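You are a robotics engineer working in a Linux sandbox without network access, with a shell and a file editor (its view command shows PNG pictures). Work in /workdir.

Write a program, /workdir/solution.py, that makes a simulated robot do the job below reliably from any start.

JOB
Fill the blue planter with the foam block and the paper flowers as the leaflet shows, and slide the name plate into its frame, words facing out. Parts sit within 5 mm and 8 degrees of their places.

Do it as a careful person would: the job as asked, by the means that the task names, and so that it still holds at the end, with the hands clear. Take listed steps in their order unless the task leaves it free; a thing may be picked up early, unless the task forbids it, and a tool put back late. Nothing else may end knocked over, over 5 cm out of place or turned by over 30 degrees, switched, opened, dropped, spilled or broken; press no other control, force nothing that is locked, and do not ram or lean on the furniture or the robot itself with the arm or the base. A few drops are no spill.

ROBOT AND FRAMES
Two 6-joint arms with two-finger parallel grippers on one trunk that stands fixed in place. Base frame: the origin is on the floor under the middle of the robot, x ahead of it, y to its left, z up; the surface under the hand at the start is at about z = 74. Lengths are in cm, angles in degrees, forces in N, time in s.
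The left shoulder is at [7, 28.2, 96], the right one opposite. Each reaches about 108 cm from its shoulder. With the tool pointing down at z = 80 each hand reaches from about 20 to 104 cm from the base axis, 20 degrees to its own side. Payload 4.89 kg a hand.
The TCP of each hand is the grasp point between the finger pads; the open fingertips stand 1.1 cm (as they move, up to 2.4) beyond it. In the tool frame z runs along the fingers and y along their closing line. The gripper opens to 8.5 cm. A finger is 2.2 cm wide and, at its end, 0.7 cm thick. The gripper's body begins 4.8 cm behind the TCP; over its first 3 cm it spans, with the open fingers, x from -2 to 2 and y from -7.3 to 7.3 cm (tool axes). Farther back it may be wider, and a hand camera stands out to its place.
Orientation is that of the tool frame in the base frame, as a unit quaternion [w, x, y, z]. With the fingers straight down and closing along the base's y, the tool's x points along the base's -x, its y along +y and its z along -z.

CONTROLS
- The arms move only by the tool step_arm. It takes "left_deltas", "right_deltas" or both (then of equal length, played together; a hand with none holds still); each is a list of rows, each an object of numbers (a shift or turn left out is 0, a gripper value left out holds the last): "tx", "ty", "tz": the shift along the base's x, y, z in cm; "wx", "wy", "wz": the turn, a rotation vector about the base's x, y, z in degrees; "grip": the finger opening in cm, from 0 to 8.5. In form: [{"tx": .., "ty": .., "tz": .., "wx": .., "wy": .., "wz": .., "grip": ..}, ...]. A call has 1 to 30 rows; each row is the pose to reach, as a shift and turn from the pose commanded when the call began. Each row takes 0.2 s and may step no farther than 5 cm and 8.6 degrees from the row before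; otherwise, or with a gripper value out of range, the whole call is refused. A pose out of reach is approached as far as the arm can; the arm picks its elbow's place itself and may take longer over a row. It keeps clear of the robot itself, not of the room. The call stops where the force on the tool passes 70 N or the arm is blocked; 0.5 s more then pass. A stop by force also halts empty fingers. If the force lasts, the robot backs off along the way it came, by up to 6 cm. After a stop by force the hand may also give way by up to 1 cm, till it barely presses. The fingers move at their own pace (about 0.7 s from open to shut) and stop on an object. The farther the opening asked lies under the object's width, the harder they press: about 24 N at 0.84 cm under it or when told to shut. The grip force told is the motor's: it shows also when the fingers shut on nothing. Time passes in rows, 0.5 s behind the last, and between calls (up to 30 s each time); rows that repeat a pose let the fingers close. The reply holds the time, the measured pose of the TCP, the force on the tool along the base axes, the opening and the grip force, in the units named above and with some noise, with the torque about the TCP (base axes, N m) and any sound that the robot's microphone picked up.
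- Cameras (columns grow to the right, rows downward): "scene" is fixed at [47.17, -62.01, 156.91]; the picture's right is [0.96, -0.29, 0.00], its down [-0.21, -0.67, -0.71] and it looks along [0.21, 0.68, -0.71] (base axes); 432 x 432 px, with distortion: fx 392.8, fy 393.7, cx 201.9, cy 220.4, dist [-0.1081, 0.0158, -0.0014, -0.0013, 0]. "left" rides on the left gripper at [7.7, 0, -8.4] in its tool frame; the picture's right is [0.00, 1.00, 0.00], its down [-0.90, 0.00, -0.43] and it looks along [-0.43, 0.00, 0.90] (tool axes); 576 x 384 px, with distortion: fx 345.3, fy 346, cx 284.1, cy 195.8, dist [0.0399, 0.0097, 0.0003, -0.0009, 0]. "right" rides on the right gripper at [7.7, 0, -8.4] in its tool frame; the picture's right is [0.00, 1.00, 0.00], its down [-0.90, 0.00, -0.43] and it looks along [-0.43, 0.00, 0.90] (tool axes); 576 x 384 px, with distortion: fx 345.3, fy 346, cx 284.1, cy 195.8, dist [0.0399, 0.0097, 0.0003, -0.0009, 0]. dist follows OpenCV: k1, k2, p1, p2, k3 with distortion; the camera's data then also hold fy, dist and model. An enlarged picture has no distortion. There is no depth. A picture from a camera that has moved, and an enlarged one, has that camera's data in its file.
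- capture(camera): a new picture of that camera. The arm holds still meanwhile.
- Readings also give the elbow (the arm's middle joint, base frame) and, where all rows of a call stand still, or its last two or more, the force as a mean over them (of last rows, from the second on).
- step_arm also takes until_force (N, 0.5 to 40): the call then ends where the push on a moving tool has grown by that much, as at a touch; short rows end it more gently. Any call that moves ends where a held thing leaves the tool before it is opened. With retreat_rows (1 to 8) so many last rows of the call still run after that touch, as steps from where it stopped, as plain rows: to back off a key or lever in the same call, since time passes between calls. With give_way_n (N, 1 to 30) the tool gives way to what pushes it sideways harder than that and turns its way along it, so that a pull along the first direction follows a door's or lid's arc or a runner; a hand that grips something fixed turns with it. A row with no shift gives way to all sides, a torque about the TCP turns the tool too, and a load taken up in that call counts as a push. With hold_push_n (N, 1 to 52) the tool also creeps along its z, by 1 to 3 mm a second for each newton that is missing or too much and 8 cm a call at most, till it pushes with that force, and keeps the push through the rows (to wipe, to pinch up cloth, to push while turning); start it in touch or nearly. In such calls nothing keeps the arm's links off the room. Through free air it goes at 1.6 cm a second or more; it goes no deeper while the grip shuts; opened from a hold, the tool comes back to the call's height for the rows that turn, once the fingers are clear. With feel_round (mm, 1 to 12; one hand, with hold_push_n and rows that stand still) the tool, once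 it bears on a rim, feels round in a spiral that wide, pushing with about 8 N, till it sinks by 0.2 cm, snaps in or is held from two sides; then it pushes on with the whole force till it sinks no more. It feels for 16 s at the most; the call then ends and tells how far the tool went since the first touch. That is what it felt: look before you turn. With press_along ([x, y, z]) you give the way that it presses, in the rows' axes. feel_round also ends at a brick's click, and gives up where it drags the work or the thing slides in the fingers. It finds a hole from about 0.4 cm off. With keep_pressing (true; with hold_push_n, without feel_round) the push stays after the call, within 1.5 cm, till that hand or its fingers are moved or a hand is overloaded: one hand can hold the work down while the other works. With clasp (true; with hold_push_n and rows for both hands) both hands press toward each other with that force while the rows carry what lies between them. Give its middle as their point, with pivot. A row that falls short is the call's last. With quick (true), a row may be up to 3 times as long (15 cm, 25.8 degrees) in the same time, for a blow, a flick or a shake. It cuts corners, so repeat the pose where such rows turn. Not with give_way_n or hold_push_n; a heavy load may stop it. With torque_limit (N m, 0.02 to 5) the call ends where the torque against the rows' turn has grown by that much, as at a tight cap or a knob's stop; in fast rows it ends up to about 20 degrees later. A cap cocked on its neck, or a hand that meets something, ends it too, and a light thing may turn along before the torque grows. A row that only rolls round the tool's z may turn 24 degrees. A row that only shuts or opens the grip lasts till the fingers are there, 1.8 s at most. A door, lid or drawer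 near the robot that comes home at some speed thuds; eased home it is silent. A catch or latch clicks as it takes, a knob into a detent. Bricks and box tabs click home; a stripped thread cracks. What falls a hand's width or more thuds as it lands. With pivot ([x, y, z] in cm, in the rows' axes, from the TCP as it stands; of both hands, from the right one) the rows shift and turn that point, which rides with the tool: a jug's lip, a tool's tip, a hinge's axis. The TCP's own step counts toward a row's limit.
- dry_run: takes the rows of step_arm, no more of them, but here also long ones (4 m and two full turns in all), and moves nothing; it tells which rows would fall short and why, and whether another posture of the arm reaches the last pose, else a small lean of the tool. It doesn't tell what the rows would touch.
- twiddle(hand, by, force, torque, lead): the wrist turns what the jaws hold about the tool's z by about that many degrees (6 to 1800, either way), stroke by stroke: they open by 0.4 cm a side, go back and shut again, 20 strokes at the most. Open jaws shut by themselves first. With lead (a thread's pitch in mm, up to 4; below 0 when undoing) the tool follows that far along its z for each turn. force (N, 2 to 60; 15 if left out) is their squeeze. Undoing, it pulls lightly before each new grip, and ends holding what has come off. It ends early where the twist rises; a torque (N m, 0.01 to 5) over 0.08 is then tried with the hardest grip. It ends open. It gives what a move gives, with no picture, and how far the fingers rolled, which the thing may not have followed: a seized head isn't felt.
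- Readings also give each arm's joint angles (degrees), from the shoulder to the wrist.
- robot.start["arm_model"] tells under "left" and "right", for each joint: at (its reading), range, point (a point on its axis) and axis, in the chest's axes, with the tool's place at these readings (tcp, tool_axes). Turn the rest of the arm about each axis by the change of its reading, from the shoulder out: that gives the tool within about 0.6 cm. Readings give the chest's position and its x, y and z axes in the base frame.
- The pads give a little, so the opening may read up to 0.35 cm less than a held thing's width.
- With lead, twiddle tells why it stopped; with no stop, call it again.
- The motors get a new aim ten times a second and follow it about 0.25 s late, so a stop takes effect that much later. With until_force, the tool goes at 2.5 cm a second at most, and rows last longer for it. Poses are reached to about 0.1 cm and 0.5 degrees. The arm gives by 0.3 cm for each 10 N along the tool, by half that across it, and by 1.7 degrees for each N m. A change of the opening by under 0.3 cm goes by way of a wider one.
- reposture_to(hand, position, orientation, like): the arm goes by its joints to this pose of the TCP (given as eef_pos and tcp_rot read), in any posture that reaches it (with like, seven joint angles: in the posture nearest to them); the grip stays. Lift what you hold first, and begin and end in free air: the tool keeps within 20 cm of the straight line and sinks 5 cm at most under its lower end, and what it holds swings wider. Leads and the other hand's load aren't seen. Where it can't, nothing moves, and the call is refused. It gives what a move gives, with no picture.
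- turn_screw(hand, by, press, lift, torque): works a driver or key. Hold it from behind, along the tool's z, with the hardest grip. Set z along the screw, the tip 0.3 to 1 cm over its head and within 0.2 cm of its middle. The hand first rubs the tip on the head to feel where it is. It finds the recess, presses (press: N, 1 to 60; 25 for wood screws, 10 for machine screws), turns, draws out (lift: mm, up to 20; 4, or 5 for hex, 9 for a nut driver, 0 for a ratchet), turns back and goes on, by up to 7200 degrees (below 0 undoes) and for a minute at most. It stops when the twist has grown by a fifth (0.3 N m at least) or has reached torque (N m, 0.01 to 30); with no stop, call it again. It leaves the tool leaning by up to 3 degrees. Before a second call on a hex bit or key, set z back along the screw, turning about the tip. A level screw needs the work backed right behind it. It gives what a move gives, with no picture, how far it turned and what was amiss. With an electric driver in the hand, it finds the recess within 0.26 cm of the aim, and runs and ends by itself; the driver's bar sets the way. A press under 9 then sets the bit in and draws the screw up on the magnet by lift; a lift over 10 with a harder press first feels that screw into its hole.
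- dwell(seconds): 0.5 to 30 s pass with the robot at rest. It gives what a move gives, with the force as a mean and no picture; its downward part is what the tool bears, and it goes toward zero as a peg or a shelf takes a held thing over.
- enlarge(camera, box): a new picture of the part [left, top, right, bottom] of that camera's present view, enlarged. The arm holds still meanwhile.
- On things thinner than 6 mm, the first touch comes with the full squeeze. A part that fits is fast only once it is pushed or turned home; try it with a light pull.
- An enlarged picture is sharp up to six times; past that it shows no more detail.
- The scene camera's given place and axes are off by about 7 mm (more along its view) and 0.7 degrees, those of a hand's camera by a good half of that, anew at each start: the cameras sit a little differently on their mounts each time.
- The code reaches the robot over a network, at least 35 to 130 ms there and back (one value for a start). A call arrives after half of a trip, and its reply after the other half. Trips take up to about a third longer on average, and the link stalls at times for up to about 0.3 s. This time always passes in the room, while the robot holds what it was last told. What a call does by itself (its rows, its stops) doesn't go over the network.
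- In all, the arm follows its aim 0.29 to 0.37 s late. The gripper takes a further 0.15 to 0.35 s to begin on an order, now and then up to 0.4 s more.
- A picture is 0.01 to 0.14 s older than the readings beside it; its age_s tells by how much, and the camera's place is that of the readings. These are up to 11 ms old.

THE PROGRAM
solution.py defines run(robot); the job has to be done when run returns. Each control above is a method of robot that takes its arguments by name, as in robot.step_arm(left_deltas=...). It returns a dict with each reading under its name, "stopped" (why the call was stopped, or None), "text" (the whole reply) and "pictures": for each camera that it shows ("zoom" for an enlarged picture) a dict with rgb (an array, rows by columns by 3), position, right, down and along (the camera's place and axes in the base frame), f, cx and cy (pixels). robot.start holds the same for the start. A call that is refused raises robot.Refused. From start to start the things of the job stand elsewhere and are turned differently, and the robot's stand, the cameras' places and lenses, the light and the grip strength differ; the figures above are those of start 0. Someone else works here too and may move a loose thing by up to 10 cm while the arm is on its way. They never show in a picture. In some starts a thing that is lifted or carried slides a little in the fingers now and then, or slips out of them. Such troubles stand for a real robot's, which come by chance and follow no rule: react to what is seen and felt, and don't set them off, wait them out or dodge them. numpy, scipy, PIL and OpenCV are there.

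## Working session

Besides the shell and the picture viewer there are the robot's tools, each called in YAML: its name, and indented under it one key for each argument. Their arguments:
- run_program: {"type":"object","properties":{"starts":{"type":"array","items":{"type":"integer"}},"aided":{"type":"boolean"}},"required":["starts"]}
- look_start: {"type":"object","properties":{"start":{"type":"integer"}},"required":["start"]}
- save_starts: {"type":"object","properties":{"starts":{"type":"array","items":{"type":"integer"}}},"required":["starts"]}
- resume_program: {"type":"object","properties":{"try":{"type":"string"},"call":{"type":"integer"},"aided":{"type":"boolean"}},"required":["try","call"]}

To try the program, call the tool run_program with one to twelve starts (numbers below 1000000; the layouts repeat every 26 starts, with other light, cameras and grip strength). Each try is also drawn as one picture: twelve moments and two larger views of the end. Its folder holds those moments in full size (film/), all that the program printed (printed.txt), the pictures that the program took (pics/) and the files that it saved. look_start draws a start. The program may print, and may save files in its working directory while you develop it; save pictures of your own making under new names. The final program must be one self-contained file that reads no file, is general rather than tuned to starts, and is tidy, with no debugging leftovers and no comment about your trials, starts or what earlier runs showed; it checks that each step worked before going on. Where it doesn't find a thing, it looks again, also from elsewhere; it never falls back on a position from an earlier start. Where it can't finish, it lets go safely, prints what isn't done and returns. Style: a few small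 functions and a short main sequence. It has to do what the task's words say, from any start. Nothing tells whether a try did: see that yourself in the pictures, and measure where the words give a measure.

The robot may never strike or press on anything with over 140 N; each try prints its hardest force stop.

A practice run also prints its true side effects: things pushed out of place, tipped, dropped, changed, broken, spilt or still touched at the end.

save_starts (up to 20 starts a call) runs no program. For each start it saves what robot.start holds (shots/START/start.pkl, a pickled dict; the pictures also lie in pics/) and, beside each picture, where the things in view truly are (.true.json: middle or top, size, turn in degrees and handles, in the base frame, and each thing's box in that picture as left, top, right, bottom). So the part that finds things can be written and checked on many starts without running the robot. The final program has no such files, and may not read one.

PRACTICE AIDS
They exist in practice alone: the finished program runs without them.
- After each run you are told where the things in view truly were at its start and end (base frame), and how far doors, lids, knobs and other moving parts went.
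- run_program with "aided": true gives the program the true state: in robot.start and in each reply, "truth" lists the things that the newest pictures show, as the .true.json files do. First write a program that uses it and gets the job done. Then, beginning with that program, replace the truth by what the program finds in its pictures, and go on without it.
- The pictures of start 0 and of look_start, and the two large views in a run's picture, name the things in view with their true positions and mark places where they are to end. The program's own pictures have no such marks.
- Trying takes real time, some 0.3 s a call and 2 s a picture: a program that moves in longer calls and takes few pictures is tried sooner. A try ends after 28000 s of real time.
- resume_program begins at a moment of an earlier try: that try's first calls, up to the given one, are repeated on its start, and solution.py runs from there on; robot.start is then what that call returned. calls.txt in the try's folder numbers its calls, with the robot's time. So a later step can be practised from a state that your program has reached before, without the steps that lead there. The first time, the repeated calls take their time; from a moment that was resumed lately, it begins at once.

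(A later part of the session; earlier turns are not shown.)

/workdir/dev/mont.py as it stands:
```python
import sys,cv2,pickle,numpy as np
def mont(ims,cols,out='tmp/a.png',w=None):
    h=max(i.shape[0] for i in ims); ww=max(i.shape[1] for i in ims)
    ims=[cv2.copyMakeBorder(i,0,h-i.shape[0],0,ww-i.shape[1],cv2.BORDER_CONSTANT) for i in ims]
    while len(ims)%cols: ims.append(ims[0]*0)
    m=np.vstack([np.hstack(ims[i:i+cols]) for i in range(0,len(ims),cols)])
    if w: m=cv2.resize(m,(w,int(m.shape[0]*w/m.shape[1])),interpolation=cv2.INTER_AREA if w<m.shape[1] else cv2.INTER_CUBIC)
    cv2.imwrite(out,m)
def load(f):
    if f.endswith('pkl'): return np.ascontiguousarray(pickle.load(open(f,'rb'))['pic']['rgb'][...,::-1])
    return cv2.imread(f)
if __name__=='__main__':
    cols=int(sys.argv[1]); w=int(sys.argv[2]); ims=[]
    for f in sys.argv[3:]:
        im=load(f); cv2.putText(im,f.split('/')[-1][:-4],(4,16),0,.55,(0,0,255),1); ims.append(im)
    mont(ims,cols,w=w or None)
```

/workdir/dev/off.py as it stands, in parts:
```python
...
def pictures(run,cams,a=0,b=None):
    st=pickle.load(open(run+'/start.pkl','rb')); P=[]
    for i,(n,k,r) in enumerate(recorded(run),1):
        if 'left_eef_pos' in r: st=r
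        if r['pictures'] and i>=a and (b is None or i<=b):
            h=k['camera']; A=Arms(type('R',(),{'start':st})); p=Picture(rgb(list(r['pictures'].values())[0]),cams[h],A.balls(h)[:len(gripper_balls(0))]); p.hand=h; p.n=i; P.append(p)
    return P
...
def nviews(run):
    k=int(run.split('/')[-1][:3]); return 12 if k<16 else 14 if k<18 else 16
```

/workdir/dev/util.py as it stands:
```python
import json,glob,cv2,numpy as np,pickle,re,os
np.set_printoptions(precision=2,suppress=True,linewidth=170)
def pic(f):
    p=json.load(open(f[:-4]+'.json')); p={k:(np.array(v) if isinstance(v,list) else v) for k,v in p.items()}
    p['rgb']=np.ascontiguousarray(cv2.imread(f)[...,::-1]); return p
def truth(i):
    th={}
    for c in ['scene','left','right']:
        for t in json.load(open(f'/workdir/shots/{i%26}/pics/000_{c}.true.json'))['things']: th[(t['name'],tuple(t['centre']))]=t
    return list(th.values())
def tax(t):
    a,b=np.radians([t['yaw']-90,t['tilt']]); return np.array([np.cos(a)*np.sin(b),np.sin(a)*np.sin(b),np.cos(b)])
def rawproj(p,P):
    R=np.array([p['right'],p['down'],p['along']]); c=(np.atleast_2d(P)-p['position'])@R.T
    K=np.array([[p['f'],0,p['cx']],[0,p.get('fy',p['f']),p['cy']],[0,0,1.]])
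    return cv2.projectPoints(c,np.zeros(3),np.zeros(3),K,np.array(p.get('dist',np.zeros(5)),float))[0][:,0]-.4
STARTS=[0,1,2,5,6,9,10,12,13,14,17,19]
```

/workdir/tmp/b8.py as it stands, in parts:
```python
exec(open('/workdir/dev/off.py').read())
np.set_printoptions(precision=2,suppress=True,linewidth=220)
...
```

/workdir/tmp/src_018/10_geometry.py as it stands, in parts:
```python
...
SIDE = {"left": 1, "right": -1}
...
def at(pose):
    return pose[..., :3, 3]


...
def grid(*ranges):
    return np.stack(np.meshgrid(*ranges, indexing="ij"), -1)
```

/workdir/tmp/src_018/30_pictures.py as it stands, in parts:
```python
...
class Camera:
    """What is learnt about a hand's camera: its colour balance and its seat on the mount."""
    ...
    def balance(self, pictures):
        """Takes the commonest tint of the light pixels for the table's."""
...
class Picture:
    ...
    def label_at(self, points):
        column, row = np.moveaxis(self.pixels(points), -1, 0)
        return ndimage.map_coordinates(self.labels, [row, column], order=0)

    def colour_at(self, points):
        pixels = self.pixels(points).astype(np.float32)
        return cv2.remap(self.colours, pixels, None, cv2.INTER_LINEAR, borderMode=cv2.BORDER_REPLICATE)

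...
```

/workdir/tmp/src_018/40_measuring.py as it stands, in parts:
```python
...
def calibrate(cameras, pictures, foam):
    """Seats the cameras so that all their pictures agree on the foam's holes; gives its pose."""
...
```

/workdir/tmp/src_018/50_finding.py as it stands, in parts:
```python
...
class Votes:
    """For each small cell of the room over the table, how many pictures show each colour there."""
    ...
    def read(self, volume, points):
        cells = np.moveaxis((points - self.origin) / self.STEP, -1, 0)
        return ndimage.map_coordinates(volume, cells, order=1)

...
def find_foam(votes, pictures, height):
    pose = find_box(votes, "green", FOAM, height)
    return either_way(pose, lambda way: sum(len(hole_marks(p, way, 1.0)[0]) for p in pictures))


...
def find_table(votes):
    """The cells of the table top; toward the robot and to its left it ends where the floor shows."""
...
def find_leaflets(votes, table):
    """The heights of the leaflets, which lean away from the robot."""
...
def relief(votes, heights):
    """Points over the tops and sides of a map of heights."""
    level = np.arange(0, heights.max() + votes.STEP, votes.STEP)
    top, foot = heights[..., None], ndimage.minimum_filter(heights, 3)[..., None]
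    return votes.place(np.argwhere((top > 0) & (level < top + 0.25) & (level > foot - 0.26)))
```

```bash
cd /workdir; grep -B14 "seems to be undone" runs/018_start150/log.txt | cut -c1-170; echo ------; grep -B32 "foam does not go in" runs/018_start137/log.txt | cut -c1-170; echo -----; grep -B8 "slipped" runs/018_start147/log.txt runs/018_start150/log.txt runs/018_start154/log.txt runs/018_start136/log.txt -h | cut -c1-170
```

```text
[190]   robot: stopped in row 11 (left hand): the held thing left the tool; the commanded pose is now the measured one ['stopped in row 11 (left hand): the held thing lef
[190] TROUBLE the purple tulip slipped out of the fingers
[233] best planter 415
[233] measure red tulip 117 moved [-0.   -0.    0.   -1.45  0.86 -0.  ] at [67.52  1.55 76.75]
[233] measure yellow tulip 88 moved [-0.    0.   -0.01  0.86  0.64  0.  ] at [67.46 -3.85 76.74]
[233] measure purple tulip 0 moved [-0.  0.  0.  0.  0. -0.] at [67.39 -9.25 76.75]
[233] measure orange tulip 1 moved [ 0.01 -0.    0.74 -2.21 -5.16  0.05] at [ 67.32 -14.65  77.49]
[233] measure white daisy 0 moved [ 0.  0.  0.  0.  0. -0.] at [64.89 -1.12 76.75]
[233] measure pink daisy 0 moved [ 0.    0.    1.14 -9.55  2.65 -0.  ] at [64.82 -6.52 77.89]
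[233] measure white daisy 0 moved [-0.  0.  0.  0.  0. -0.] at [ 64.76 -11.92  76.75]
[233] scene 73.95 planter [66.12 -6.54 78.55] -90.7 foam [66.12 -6.54 79.95] [0, 1]
[233] loose purple tulip [49.   9.2 75.2] orange tulip [ 55.6 -22.5  75.2] white daisy [ 80.2 -18.5  75.3] pink daisy [ 81.1 -28.7  75.3] white daisy [ 67.1 -43.2  75.3]
[237] measure plate 122 moved [ 0.23  0.27 -0.29  0.    0.   -0.16] at [62.78 -6.73 79.46]
[237] undone ['name plate', 'purple tulip', 'orange tulip', 'white daisy', 'pink daisy', 'white daisy']
[237] TROUBLE a step that was done seems to be undone
--
[487] ease True 9 [ 0.03 -0.02 -0.03] [0.8, 1.3, -0.4]
[494] measure white daisy 36 moved [ 0.    0.    0.04  0.8  -0.7   0.  ] at [ 64.81 -12.    76.83]
[537] best planter 338
[537] measure red tulip 115 moved [ 0.   -0.   -0.   -0.31 -0.69  0.  ] at [67.52  1.53 76.75]
[537] measure yellow tulip 96 moved [-0.    0.   -0.03  0.88  0.26 -0.  ] at [67.46 -3.87 76.73]
[537] measure purple tulip 98 moved [ 0.    0.   -0.02  0.32 -1.41  0.  ] at [67.39 -9.27 76.73]
[537] measure orange tulip 97 moved [ 0.   -0.   -0.03 -1.9  -1.39  0.  ] at [ 67.32 -14.67  76.72]
[537] measure white daisy 141 moved [ 0.   -0.   -0.01 -0.67 -1.62  0.  ] at [64.89 -1.14 76.74]
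[537] measure pink daisy 128 moved [-0.    0.   -0.03 -0.94 -1.96 -0.  ] at [64.83 -6.54 76.72]
[537] measure white daisy 134 moved [ 0.   -0.    0.05 -0.57 -1.24 -0.  ] at [ 64.76 -11.94  76.8 ]
[537] scene 73.95 planter [66.12 -6.56 78.55] -90.7 foam [66.12 -6.56 79.95] [0, 1, 2, 3, 4, 5, 6]
[537] loose
[541] measure plate 117 moved [ 0.2   0.35 -0.25  0.    0.   -0.13] at [62.86 -6.72 79.5 ]
[541] undone ['name plate']
[541] TROUBLE a step that was done seems to be undone
------
[56] measure orange tulip 0 moved [ 0.  0.  0.  0.  0. -0.] at [75.   -9.54 76.77]
[56] measure white daisy 0 moved [ 0.  0.  0.  0.  0. -0.] at [72.03  3.88 76.77]
[56] measure pink daisy 0 moved [ 0.  0.  0.  0.  0. -0.] at [72.17 -1.51 76.77]
[56] measure white daisy 0 moved [ 0.  0.  0.  0.  0. -0.] at [72.32 -6.91 76.77]
[56] best foam block 144
[56] scene 73.97 planter [73.47 -1.48 78.57] -88.4 foam [61.81  1.1  79.17] []
[56] loose red tulip [62.2 17.  75.2] yellow tulip [66.  26.8 75.2] purple tulip [86.6 11.3 75.2] orange tulip [85.8 -4.5 75.2] white daisy [ 91.5 -20.5  75.3] white dais
[56] undone ['name plate', 'foam block', 'red tulip', 'yellow tulip', 'purple tulip', 'orange tulip', 'white daisy', 'pink daisy', 'white daisy']
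[56] pick orange tulip right 3.67 tool z [-0.01 -0.02 -1.  ] grasp [1.85 0.   4.98] [-1.    0.   -0.09]
[61] measure orange tulip 42 moved [ 0.   -0.   -0.03 -0.19  0.   -0.  ] at [84.71  4.42 74.26]
[65] gap 0.61 [0.03 0.06 0.01]
[76] measure plate 97 moved [ 0.07  0.75 -0.12  0.    0.    3.97] at [ 63.16 -19.87  78.95]
[76] pick plate right 1.77 tool z [ 0.  0. -1.] grasp [0.   0.   1.08] [ 0.  0. -1.]
[83] gap 0.3 [0.05 0.03 0.08]
[88] measure planter 148 moved [ 0.01 -0.    0.    0.    0.   -0.01] at [73.47 -1.49 78.57]
[89] measure plate 75 moved [ 0.06  0.    0.13 -0.   -0.14  0.  ] at [66.81 -1.73 87.08]
[92] ease True 25 [-0.03  0.02  0.03] [0.2, 0.5, -0.3]
[96] measure planter 152 moved [0.26 0.09 0.   0.   0.   0.29] at [73.56 -1.75 78.57]
[98] measure plate 85 moved [-0.07  0.    0.11 -0.   -0.58 -0.  ] at [69.95 -1.8  79.88]
[98] pick foam left 1.3 tool z [ 0.  0. -1.] grasp [0.   0.   0.74] [ 0.  0. -1.]
[102] measure foam 12 moved [-0.    0.01 -0.   -0.    0.    0.03] at [61.82  1.1  79.17]
[106] gap 5.19 [ 0.02 -0.01  0.02]
[112] measure planter 88 moved [-0.11  0.06  0.    0.    0.    0.05] at [73.62 -1.64 78.57]
[113] measure foam 0 moved [-0.  0.  0. -0. -0. -0.] at [65.67 -2.06 89.03]
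[117] measure planter 85 moved [-0.02  0.01  0.    0.    0.   -0.  ] at [73.63 -1.62 78.57]
[118] measure foam 0 moved [-0. -0. -0. -0. -0.  0.] at [65.62 -1.98 89.03]
[123] measure planter 33 moved [-0.   -0.03  0.    0.    0.    0.02] at [73.61 -1.62 78.57]
[124] measure foam 0 moved [ 0.  0.  0. -0. -0. -0.] at [65.71 -1.93 88.91]
[129] measure planter 86 moved [ 0.02  0.02  0.    0.    0.   -0.01] at [73.63 -1.64 78.57]
[130] measure foam 0 moved [-0.  0.  0. -0.  0. -0.] at [65.66 -1.83 88.9 ]
[134] measure planter 85 moved [-0.02  0.01  0.    0.    0.   -0.03] at [73.63 -1.62 78.57]
[135] measure foam 0 moved [ 0.  0.  0. -0.  0. -0.] at [65.65 -1.85 88.99]
[135] TROUBLE the foam does not go in
-----
[292] ease True 9 [ 0.03  0.04 -0.03] [-0.1, -0.9, -0.2]
[299] measure white daisy 31 moved [-0.   -0.    0.03  1.07 -0.3   0.  ] at [ 72.84 -12.04  76.87]
[299] pick pink daisy right -4.68 tool z [-0.06  0.19 -0.98] grasp [1.85 0.   3.78] [-1.    0.   -0.09]
[304] measure pink daisy 35 moved [ 0.   -0.   -0.06  0.49  0.   -0.  ] at [ 86.11 -20.97  74.28]
[308] gap 0.6 [ 0.04 -0.03  0.02]
[315] pick pink daisy right -1.37 tool z [-0.12 -0.04 -0.99] grasp [1.69 0.   4.14] [-0.91  0.   -0.41]
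[317] measure pink daisy 50 moved [-0.   -0.07 -0.01  1.81 -0.    0.  ] at [56.97 -1.44 74.29]
[321] gap 0.58 [ 0.09 -0.01  0.02]
[322] TROUBLE the pink daisy slipped out of the fingers
--
[367] scene 74.0 planter [74.01 -6.66 78.6 ] -89.7 foam [74.01 -6.66 80.  ] [0, 1, 2, 3, 4, 6]
[367] loose pink daisy [60.1 -0.1 75.3]
[371] measure plate 139 moved [ 0.1   0.14 -0.08  0.    0.   -0.26] at [70.55 -6.77 79.73]
[371] undone ['pink daisy']
[371] pick pink daisy right -1.33 tool z [-0.12 -0.05 -0.99] grasp [1.69 0.   4.14] [-0.91  0.   -0.41]
[376] measure pink daisy 51 moved [ 0.    0.03 -0.05 -0.17 -0.    0.  ] at [56.85 -1.5  74.28]
[380] gap 0.64 [-0.    0.03  0.09]
[381]   robot: stopped in row 13 (right hand): the held thing left the tool; the commanded pose is now the measured one ['stopped in row 13 (right hand): the held thing l
[381] TROUBLE the pink daisy slipped out of the fingers
--
[170] measure yellow tulip 59 moved [ 0.06  0.05  0.05 -0.54 -0.46  0.  ] at [60.38 -3.8  82.31]
[173] ease True 13 [ 0.08 -0.09  0.07] [0.3, 0.8, 0.2]
[180] measure yellow tulip 32 moved [-0.    0.   -0.05  1.04  0.36  0.  ] at [67.39 -3.91 76.75]
[180] pick purple tulip left 0.35 tool z [ 0.09  0.3  -0.95] grasp [1.88 0.   5.43] [-0.91  0.   -0.41]
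[184] measure purple tulip 57 moved [ 0.    0.02 -0.01  0.1   0.    0.  ] at [52.72 16.87 74.24]
[187]   robot: stopped in row 6 (left hand): the force on the tool changed by as much as was asked; the commanded pose now lies on the row's line, as far along as the too
[189] gap 0.59 [0.   0.11 0.17]
[190]   robot: stopped in row 11 (left hand): the held thing left the tool; the commanded pose is now the measured one ['stopped in row 11 (left hand): the held thing lef
[190] TROUBLE the purple tulip slipped out of the fingers
--
[371] measure foam 14 moved [-0.03  0.03 -0.03  0.    0.    0.1 ] at [66.09 -6.45 79.96]
[371] measure white daisy 51 moved [-0.02  0.04  0.01 -0.13 -0.3   0.  ] at [57.65 -2.35 82.62]
[374] ease True 9 [ 0.01 -0.12 -0.02] [1.4, 0.4, 0.3]
[382] measure white daisy 36 moved [ 0.    0.    0.08 -1.39  0.17 -0.  ] at [64.84 -1.04 76.84]
[382] pick pink daisy right -1.18 tool z [-0.05 -0.12 -0.99] grasp [1.69 0.   4.14] [-0.91  0.   -0.41]
[385] measure pink daisy 51 moved [ 0.   -0.05 -0.03  0.18  0.    0.  ] at [ 79.99 -32.02  74.23]
[389] gap 0.59 [0.01 0.05 0.02]
[392]   robot: stopped in row 27 (right hand): the held thing left the tool; the commanded pose is now the measured one ['stopped in row 27 (right hand): the held thing l
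[392] TROUBLE the pink daisy slipped out of the fingers
--
[217] measure foam 16 moved [-0.01  0.03  0.01 -0.   -0.    0.07] at [66.66 -6.79 79.99]
[217] measure orange tulip 55 moved [-0.03 -0.02 -0.09  0.08 -0.28 -0.  ] at [ 60.65 -14.92  81.35]
[220] ease True 13 [-0.01 -0.02 -0.03] [0.7, 0.3, -0.7]
[227] measure orange tulip 33 moved [ 0.   -0.   -0.   -0.04 -0.93  0.  ] at [ 68.01 -14.88  76.8 ]
[227] pick white daisy right -1.2 tool z [-0.09 -0.09 -0.99] grasp [1.69 0.   4.14] [-0.91  0.   -0.41]
[231] measure white daisy 51 moved [ 0.    0.06 -0.11  0.62  0.    0.  ] at [ 55.57 -46.65  74.25]
[235] gap 0.61 [ 0.03  0.03 -0.05]
[236]   robot: None ['heard: thud']
[236] TROUBLE the white daisy slipped out of the fingers
--
[155] measure foam 24 moved [ 0.   -0.03  0.02 -0.    0.   -0.01] at [69.75 -8.29 79.98]
[155] measure red tulip 57 moved [ 0.05 -0.07  0.01 -0.58 -0.84  0.  ] at [62.01  1.   81.33]
[158] ease True 13 [-0.01 -0.03 -0.05] [-0.3, 0.3, 0.1]
[165] measure red tulip 31 moved [ 0.    0.   -0.05  1.61 -0.52  0.  ] at [69.24 -0.11 76.72]
[165] pick yellow tulip right 2.2 tool z [ 0.29  0.19 -0.94] grasp [2.15 0.   5.55] [-0.91  0.   -0.41]
[170] measure yellow tulip 39 moved [ 0.    0.12 -0.12  0.44  0.    0.  ] at [65.07 26.89 74.25]
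[174] gap 0.58 [0.05 0.03 0.05]
[177]   robot: stopped in row 11 (right hand): the held thing left the tool; the commanded pose is now the measured one ['heard: thud, thud', 'stopped in row 11 (right ha
[177] TROUBLE the yellow tulip slipped out of the fingers
```

```bash
cd /workdir; cat > tmp/b9.py <<'P'
exec(open('/workdir/dev/off.py').read())
note=lambda *a:0
from multiprocessing import Pool
def f(a):
    run=sorted(glob.glob(f'runs/01[78]_start{a}'))[-1]
    cams={h:Camera() for h in SIDE}; n=nviews(run); P=pictures(run,cams,0,80)[:n+6]
    for h in SIDE: cams[h].balance([p for p in P[:n] if p.hand==h])
    foam=find_foam(Votes(P[:n],74.),P,5.2); foam,cn,rms=calibrate(list(cams.values()),P,foam); t=at(foam)[2]-5.2
    V=Votes(P,t); top=find_table(V); L=find_leaflets(V,top)
    step=0.1; G=grid(np.arange(112,84,-step),np.arange(40,-25,-step),[t])[:,:,0]
    ims=[]
    for p in P[:n]:
        c=p.colour_at(G); m=p.label_at(G)>0; ims.append(np.where(m[...,None],c,np.nan))
    im=np.nan_to_num(np.nanmedian(ims,0)); im=np.clip(im*220/np.percentile(im,90),0,255).astype('u1')[...,::-1].copy()
    C=relief(V,L); C=C[C[:,2]<t+0.3]
    for c in C: cv2.circle(im,(int((40-c[1])/step),int((112-c[0])/step)),1,(0,0,255),-1)
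    cv2.putText(im,str(a),(5,270),0,1,(255,0,0),2); return im
with Pool(2) as p: ims=p.map(f,[133,148,130,149,150,154,147,143])
mont(ims,2,w=1700)
P
python3 tmp/b9.py 2>&1 | grep -v Warn
```

```text
(no output)
```

View /workdir/tmp/a.png

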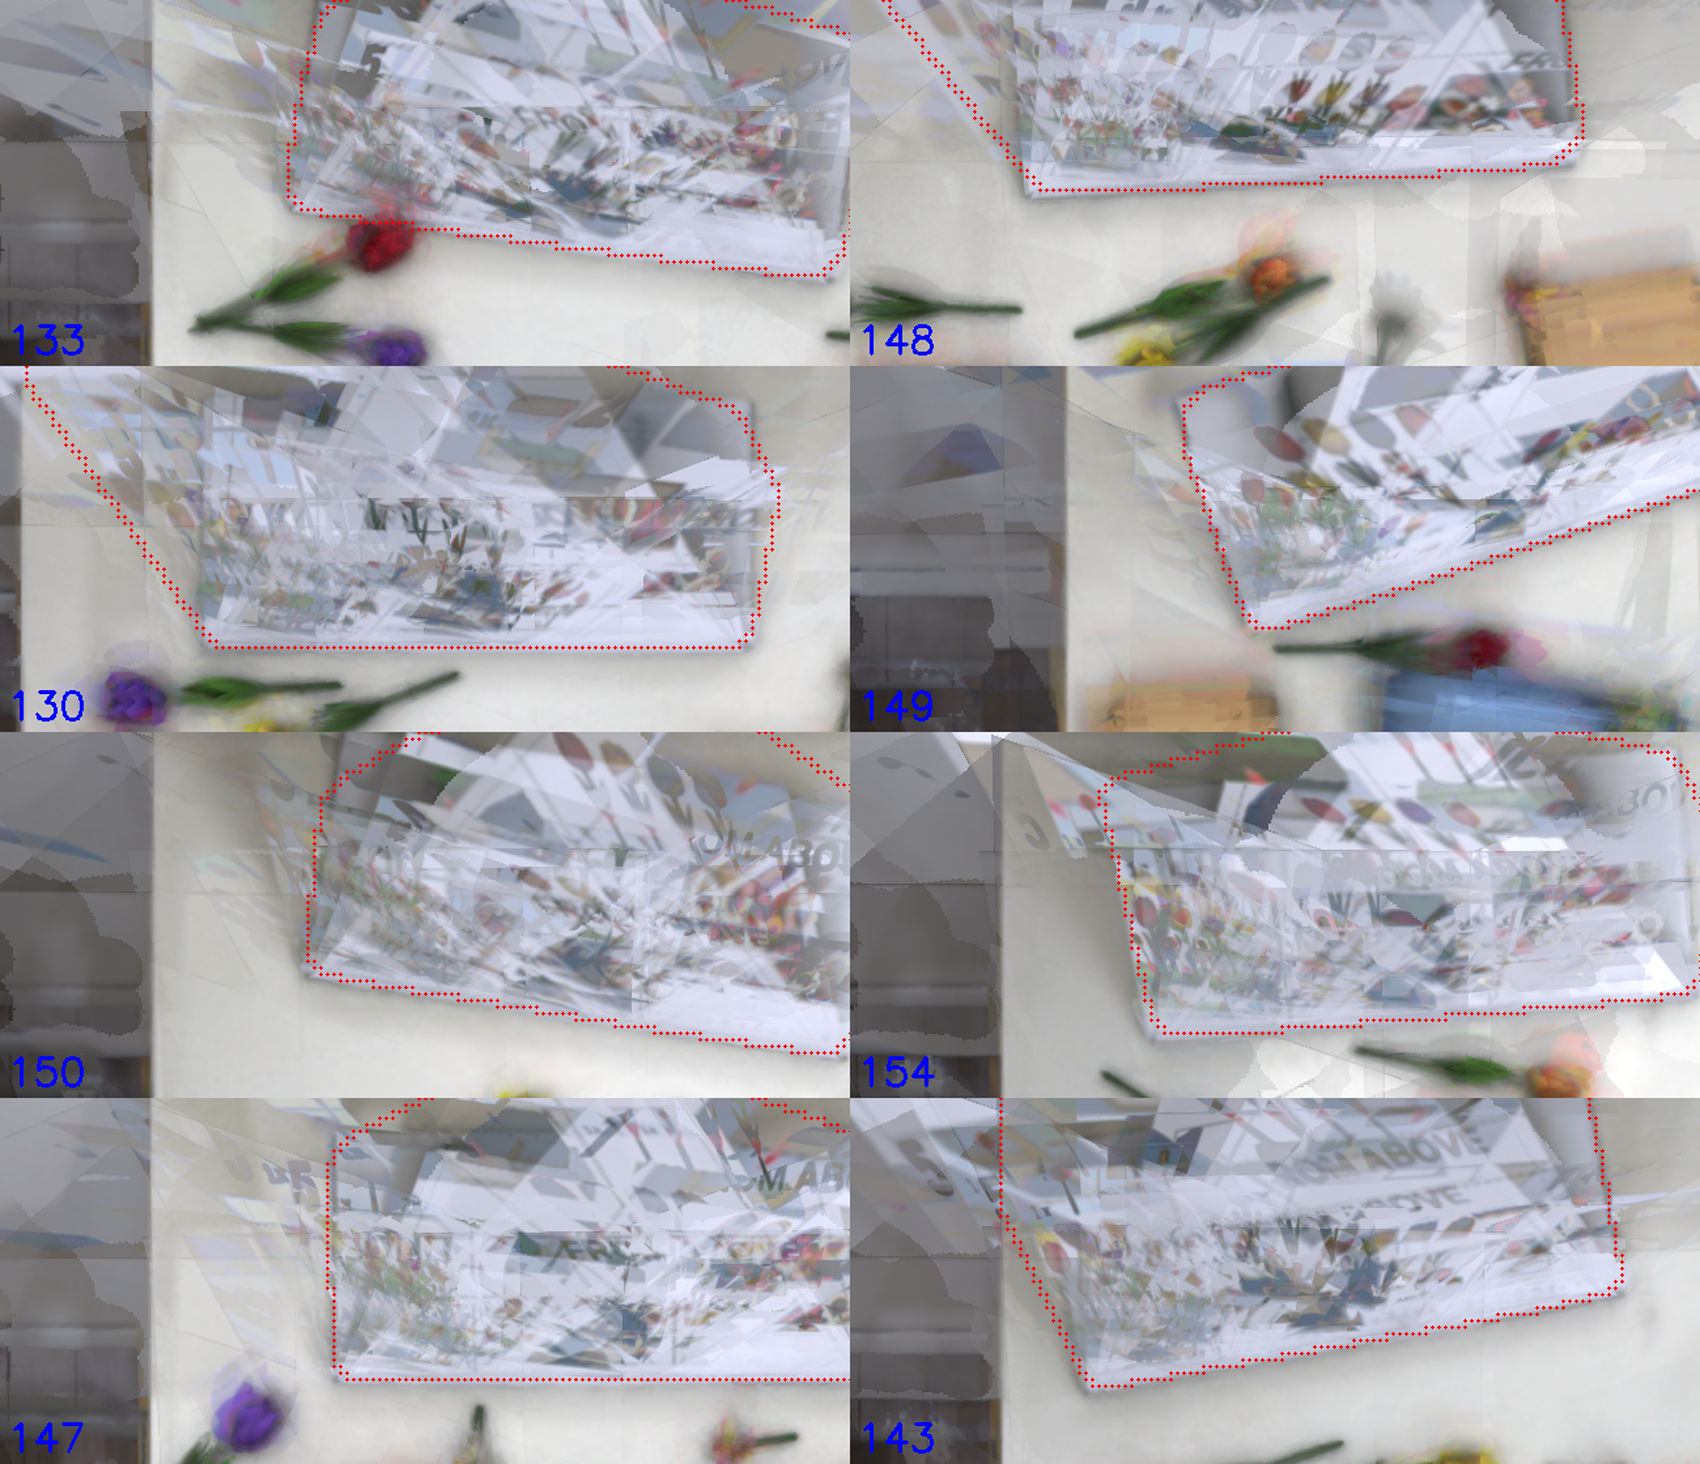

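```bash
cd /workdir; wc -l dev/src/*; cat dev/build.sh; cat dev/src/10_geometry.py dev/src/20_arm.py
```

```text
  115 dev/src/10_geometry.py
   85 dev/src/20_arm.py
  121 dev/src/25_parts.py
   93 dev/src/30_pictures.py
  186 dev/src/40_measuring.py
  215 dev/src/50_finding.py
   95 dev/src/55_scene.py
  217 dev/src/60_moving.py
   74 dev/src/70_survey.py
  157 dev/src/80_handling.py
  276 dev/src/90_steps.py
 1634 total
#!/bin/bash
cd /workdir; python3 - "$@" <<'P'
import glob,sys
parts=[open(f).read().strip('\n') for f in sorted(glob.glob('dev/src/*.py'))+sys.argv[2:]]
open(sys.argv[1],'w').write('\n\n\n'.join(parts)+'\n')
P
"""Fills the planter as the leaflet shows: name plate, foam block, tulips, daisies.

Lengths are in cm and angles in degrees. A pose is a 4 x 4 matrix, and most helpers
also take stacks of poses. A flower's frame has its origin at the tip of the stem
and z toward the head. A box's frame lies in the middle of its top face, with x along
its length and y toward its back.
"""
from contextlib import suppress
from dataclasses import dataclass, replace
from functools import cached_property
from itertools import islice, product

import cv2
import numpy as np
from scipy import ndimage
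from scipy.optimize import least_squares
from scipy.spatial import cKDTree
from scipy.spatial.transform import Rotation

X, Y, Z = np.eye(3)
SIDE = {"left": 1, "right": -1}
OTHER = {"left": "right", "right": "left"}


class Trouble(Exception):
    """A step did not work out and has to be begun again."""


class NoWay(Trouble):
    """An arm cannot get to a pose, but it has touched nothing."""


# ---------------------------------------------------------------- geometry

def length(v):
    return np.linalg.norm(v, axis=-1)


def unit(v):
    return v / np.maximum(length(v), 1e-9)[..., None]


def dot(a, b):
    return np.sum(a * b, axis=-1)


def angle(a, b):
    return np.degrees(np.arccos(np.clip(dot(unit(a), unit(b)), -1, 1)))


def heading(azimuth, elevation=0.0):
    az, el = np.broadcast_arrays(np.radians(azimuth), np.radians(elevation))
    return np.stack([np.cos(az) * np.cos(el), np.sin(az) * np.cos(el), np.sin(el)], -1)


def azimuth(v):
    return np.degrees(np.arctan2(v[..., 1], v[..., 0]))


def frame(origin, z, x):
    """The pose at origin with this z axis and its x axis as near to x as can be."""
    origin, z, x = np.broadcast_arrays(np.asarray(origin, float), unit(z), x)
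    x = unit(x - dot(x, z)[..., None] * z)
    pose = np.zeros(z.shape[:-1] + (4, 4))
    pose[..., :3, :] = np.stack([x, np.cross(z, x), z, origin], -1)
    pose[..., 3, 3] = 1
    return pose


def shift(v):
    return frame(v, Z, X)


def turn(rotvec):
    rotvec = np.asarray(rotvec, float)
    pose = shift(np.zeros(rotvec.shape))
    matrix = Rotation.from_rotvec(rotvec.reshape(-1, 3), degrees=True).as_matrix()
    pose[..., :3, :3] = matrix.reshape(rotvec.shape + (3,))
    return pose


def spin(axis, degrees):
    return turn(np.multiply.outer(np.asarray(degrees, float), axis))


def nudge(six):
    return shift(six[:3]) @ turn(six[3:])


def at(pose):
    return pose[..., :3, 3]


def axis(pose, i):
    return pose[..., :3, i]


def inverse(pose):
    return np.linalg.inv(pose)


def carry(pose, points):
    return points @ np.swapaxes(pose[..., :3, :3], -1, -2) + at(pose)[..., None, :]


def difference(a, b):
    """The shift and the rotation vector, in base axes, that lead from pose a to pose b."""
    rotation = Rotation.from_matrix(b[..., :3, :3] @ np.swapaxes(a[..., :3, :3], -1, -2))
    return at(b) - at(a), rotation.as_rotvec(degrees=True)


def grid(*ranges):
    return np.stack(np.meshgrid(*ranges, indexing="ij"), -1)


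# ---------------------------------------------------------------- the robot's body

UPPER_ARM, FOREARM, WRIST_INSET, WRIST_LINK, HAND_LENGTH = 42.5, 39.2, 13.4, 10.0, 24.2
CAMERA = frame([7.7, 0, -8.4], np.array([-0.431, 0, 0.902]), Y)


def finger_reach(gap):
    """How far the fingertips stand beyond the TCP at this opening."""
    return 2.38 - 1.28 * (gap / 8.5) ** 2.7


def gripper_balls(gap):
    """Rows of x, y, z, radius that cover the gripper in its tool frame."""
    y, z = gap / 2, finger_reach(gap)
    finger = [(x * (1.1 - r), y + out, z - back, r) for x in (-1, 0, 1)
              for out, back, r in ((0.35, 0.38, 0.38), (0.65, 1.3, 0.65), (0.65, 2.4, 0.7))]
    finger += [(x, y + out, z, 0) for x in (-1.1, 1.1) for out in (0, 0.7)]
    finger += [(0, y + 0.9, z - 3.6, 1.3), (0, y + 1.8, z - 4.9, 1.8),
               (0, 3.8 + 0.5 * y, z - 7.2, 2.0), (0, 5.3 + 0.2 * y, -8, 2.2)]
    body = [(0, 0, -6.5, 2.8), (0, 0, -10.5, 4.6), (0, 0, -15, 5.0), (0, 0, -19.5, 5.8),
            (8.3, 0, -10, 2.4), (5.2, 0, -11.6, 1.5), (-4.2, 0, -10.3, 3.0)]
    return np.vstack([finger, np.array(finger) * [1, -1, 1, 1], body])


def wrist_axes(hand, tool_z, tcp):
    """The wrist's middle, the normal of the arm's plane and the axis of the wrist's link."""
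    wrist = tcp - HAND_LENGTH * tool_z
    out = wrist - [6, 42 * SIDE[hand], 96]
    inset = np.arcsin(WRIST_INSET / np.maximum(length(out[..., :2]), WRIST_INSET))
    across = heading(azimuth(out) + SIDE[hand] * np.degrees(inset) + 90)
    return wrist, across, unit(np.cross(tool_z, across))


def wrist_roll(hand, pose):
    link = wrist_axes(hand, axis(pose, 2), at(pose))[2]
    return np.degrees(np.arctan2(dot(link, axis(pose, 1)), -dot(link, axis(pose, 0))))


def tool_pose(hand, tcp, tool_z, roll):
    link = wrist_axes(hand, unit(tool_z), np.asarray(tcp, float))[2]
    return frame(tcp, tool_z, -link) @ spin(Z, roll)


def arm_balls(hand, pose):
    """Balls that cover the arm behind the gripper, and whether it can take the pose."""
    base = np.array([6, 42 * SIDE[hand], 96.0])
    wrist, across, link = wrist_axes(hand, axis(pose, 2), at(pose))
    knee = wrist - WRIST_LINK * link
    cuff = knee + SIDE[hand] * WRIST_INSET * across
    span, way = length(cuff - base), unit(cuff - base)
    along = (span ** 2 + UPPER_ARM ** 2 - FOREARM ** 2) / (2 * span)
    rise = np.sqrt(np.maximum(UPPER_ARM ** 2 - along ** 2, 0))
    elbow = base + along[..., None] * way + rise[..., None] * np.cross(way, across)
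    centres = [wrist, wrist - 3 * axis(pose, 2), (wrist + knee) / 2, knee, (knee + cuff) / 2]
    centres += [cuff + t * (elbow - cuff) for t in np.linspace(0, 1, 7)]
    centres = np.stack(centres, -2)
    camera_room = length(centres[..., 4:, :] - at(pose @ CAMERA)[..., None, :]).min(-1)
    able = ((span > 31) & (span < UPPER_ARM + FOREARM - 1.0) & (wrist[..., 0] > 20)
            & (abs(wrist_roll(hand, pose)) < 168) & (abs(dot(across, axis(pose, 2))) < 0.75)
            & (axis(pose, 2)[..., 2] < -0.35) & (camera_room > 14.5))
    return centres, able


def body_balls(hand, pose, gap, load=None):
    """Centres and radii of balls over hand, arm and load, and whether the pose is in reach."""
    balls = gripper_balls(gap) if load is None else np.vstack([gripper_balls(gap), load])
    arm, able = arm_balls(hand, pose)
    centres = np.concatenate([carry(pose, balls[:, :3]), arm], -2)
    return centres, np.r_[balls[:, 3], np.full(arm.shape[-2], 7.5)], able


def sweep(hand, stops):
    """Poses in small steps through the stops, on a way that the wrist's roll allows."""
    poses = []
    for a, b in zip(stops[:-1], stops[1:]):
        rolls = wrist_roll(hand, a), wrist_roll(hand, b)
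        swing = abs(rolls[1] - rolls[0]) + angle(axis(a, 2), axis(b, 2))
        count = int(max(length(at(b) - at(a)) * 1.3 / 2.8, swing * 1.2 / 5.5)) + 1
        t = np.linspace(0, 1, count + 1)[1:, None]
        poses.append(tool_pose(hand, at(a) + t * (at(b) - at(a)),
                               axis(a, 2) + t * (axis(b, 2) - axis(a, 2)),
                               rolls[0] + t[:, 0] * (rolls[1] - rolls[0])))
    return np.concatenate(poses)
```

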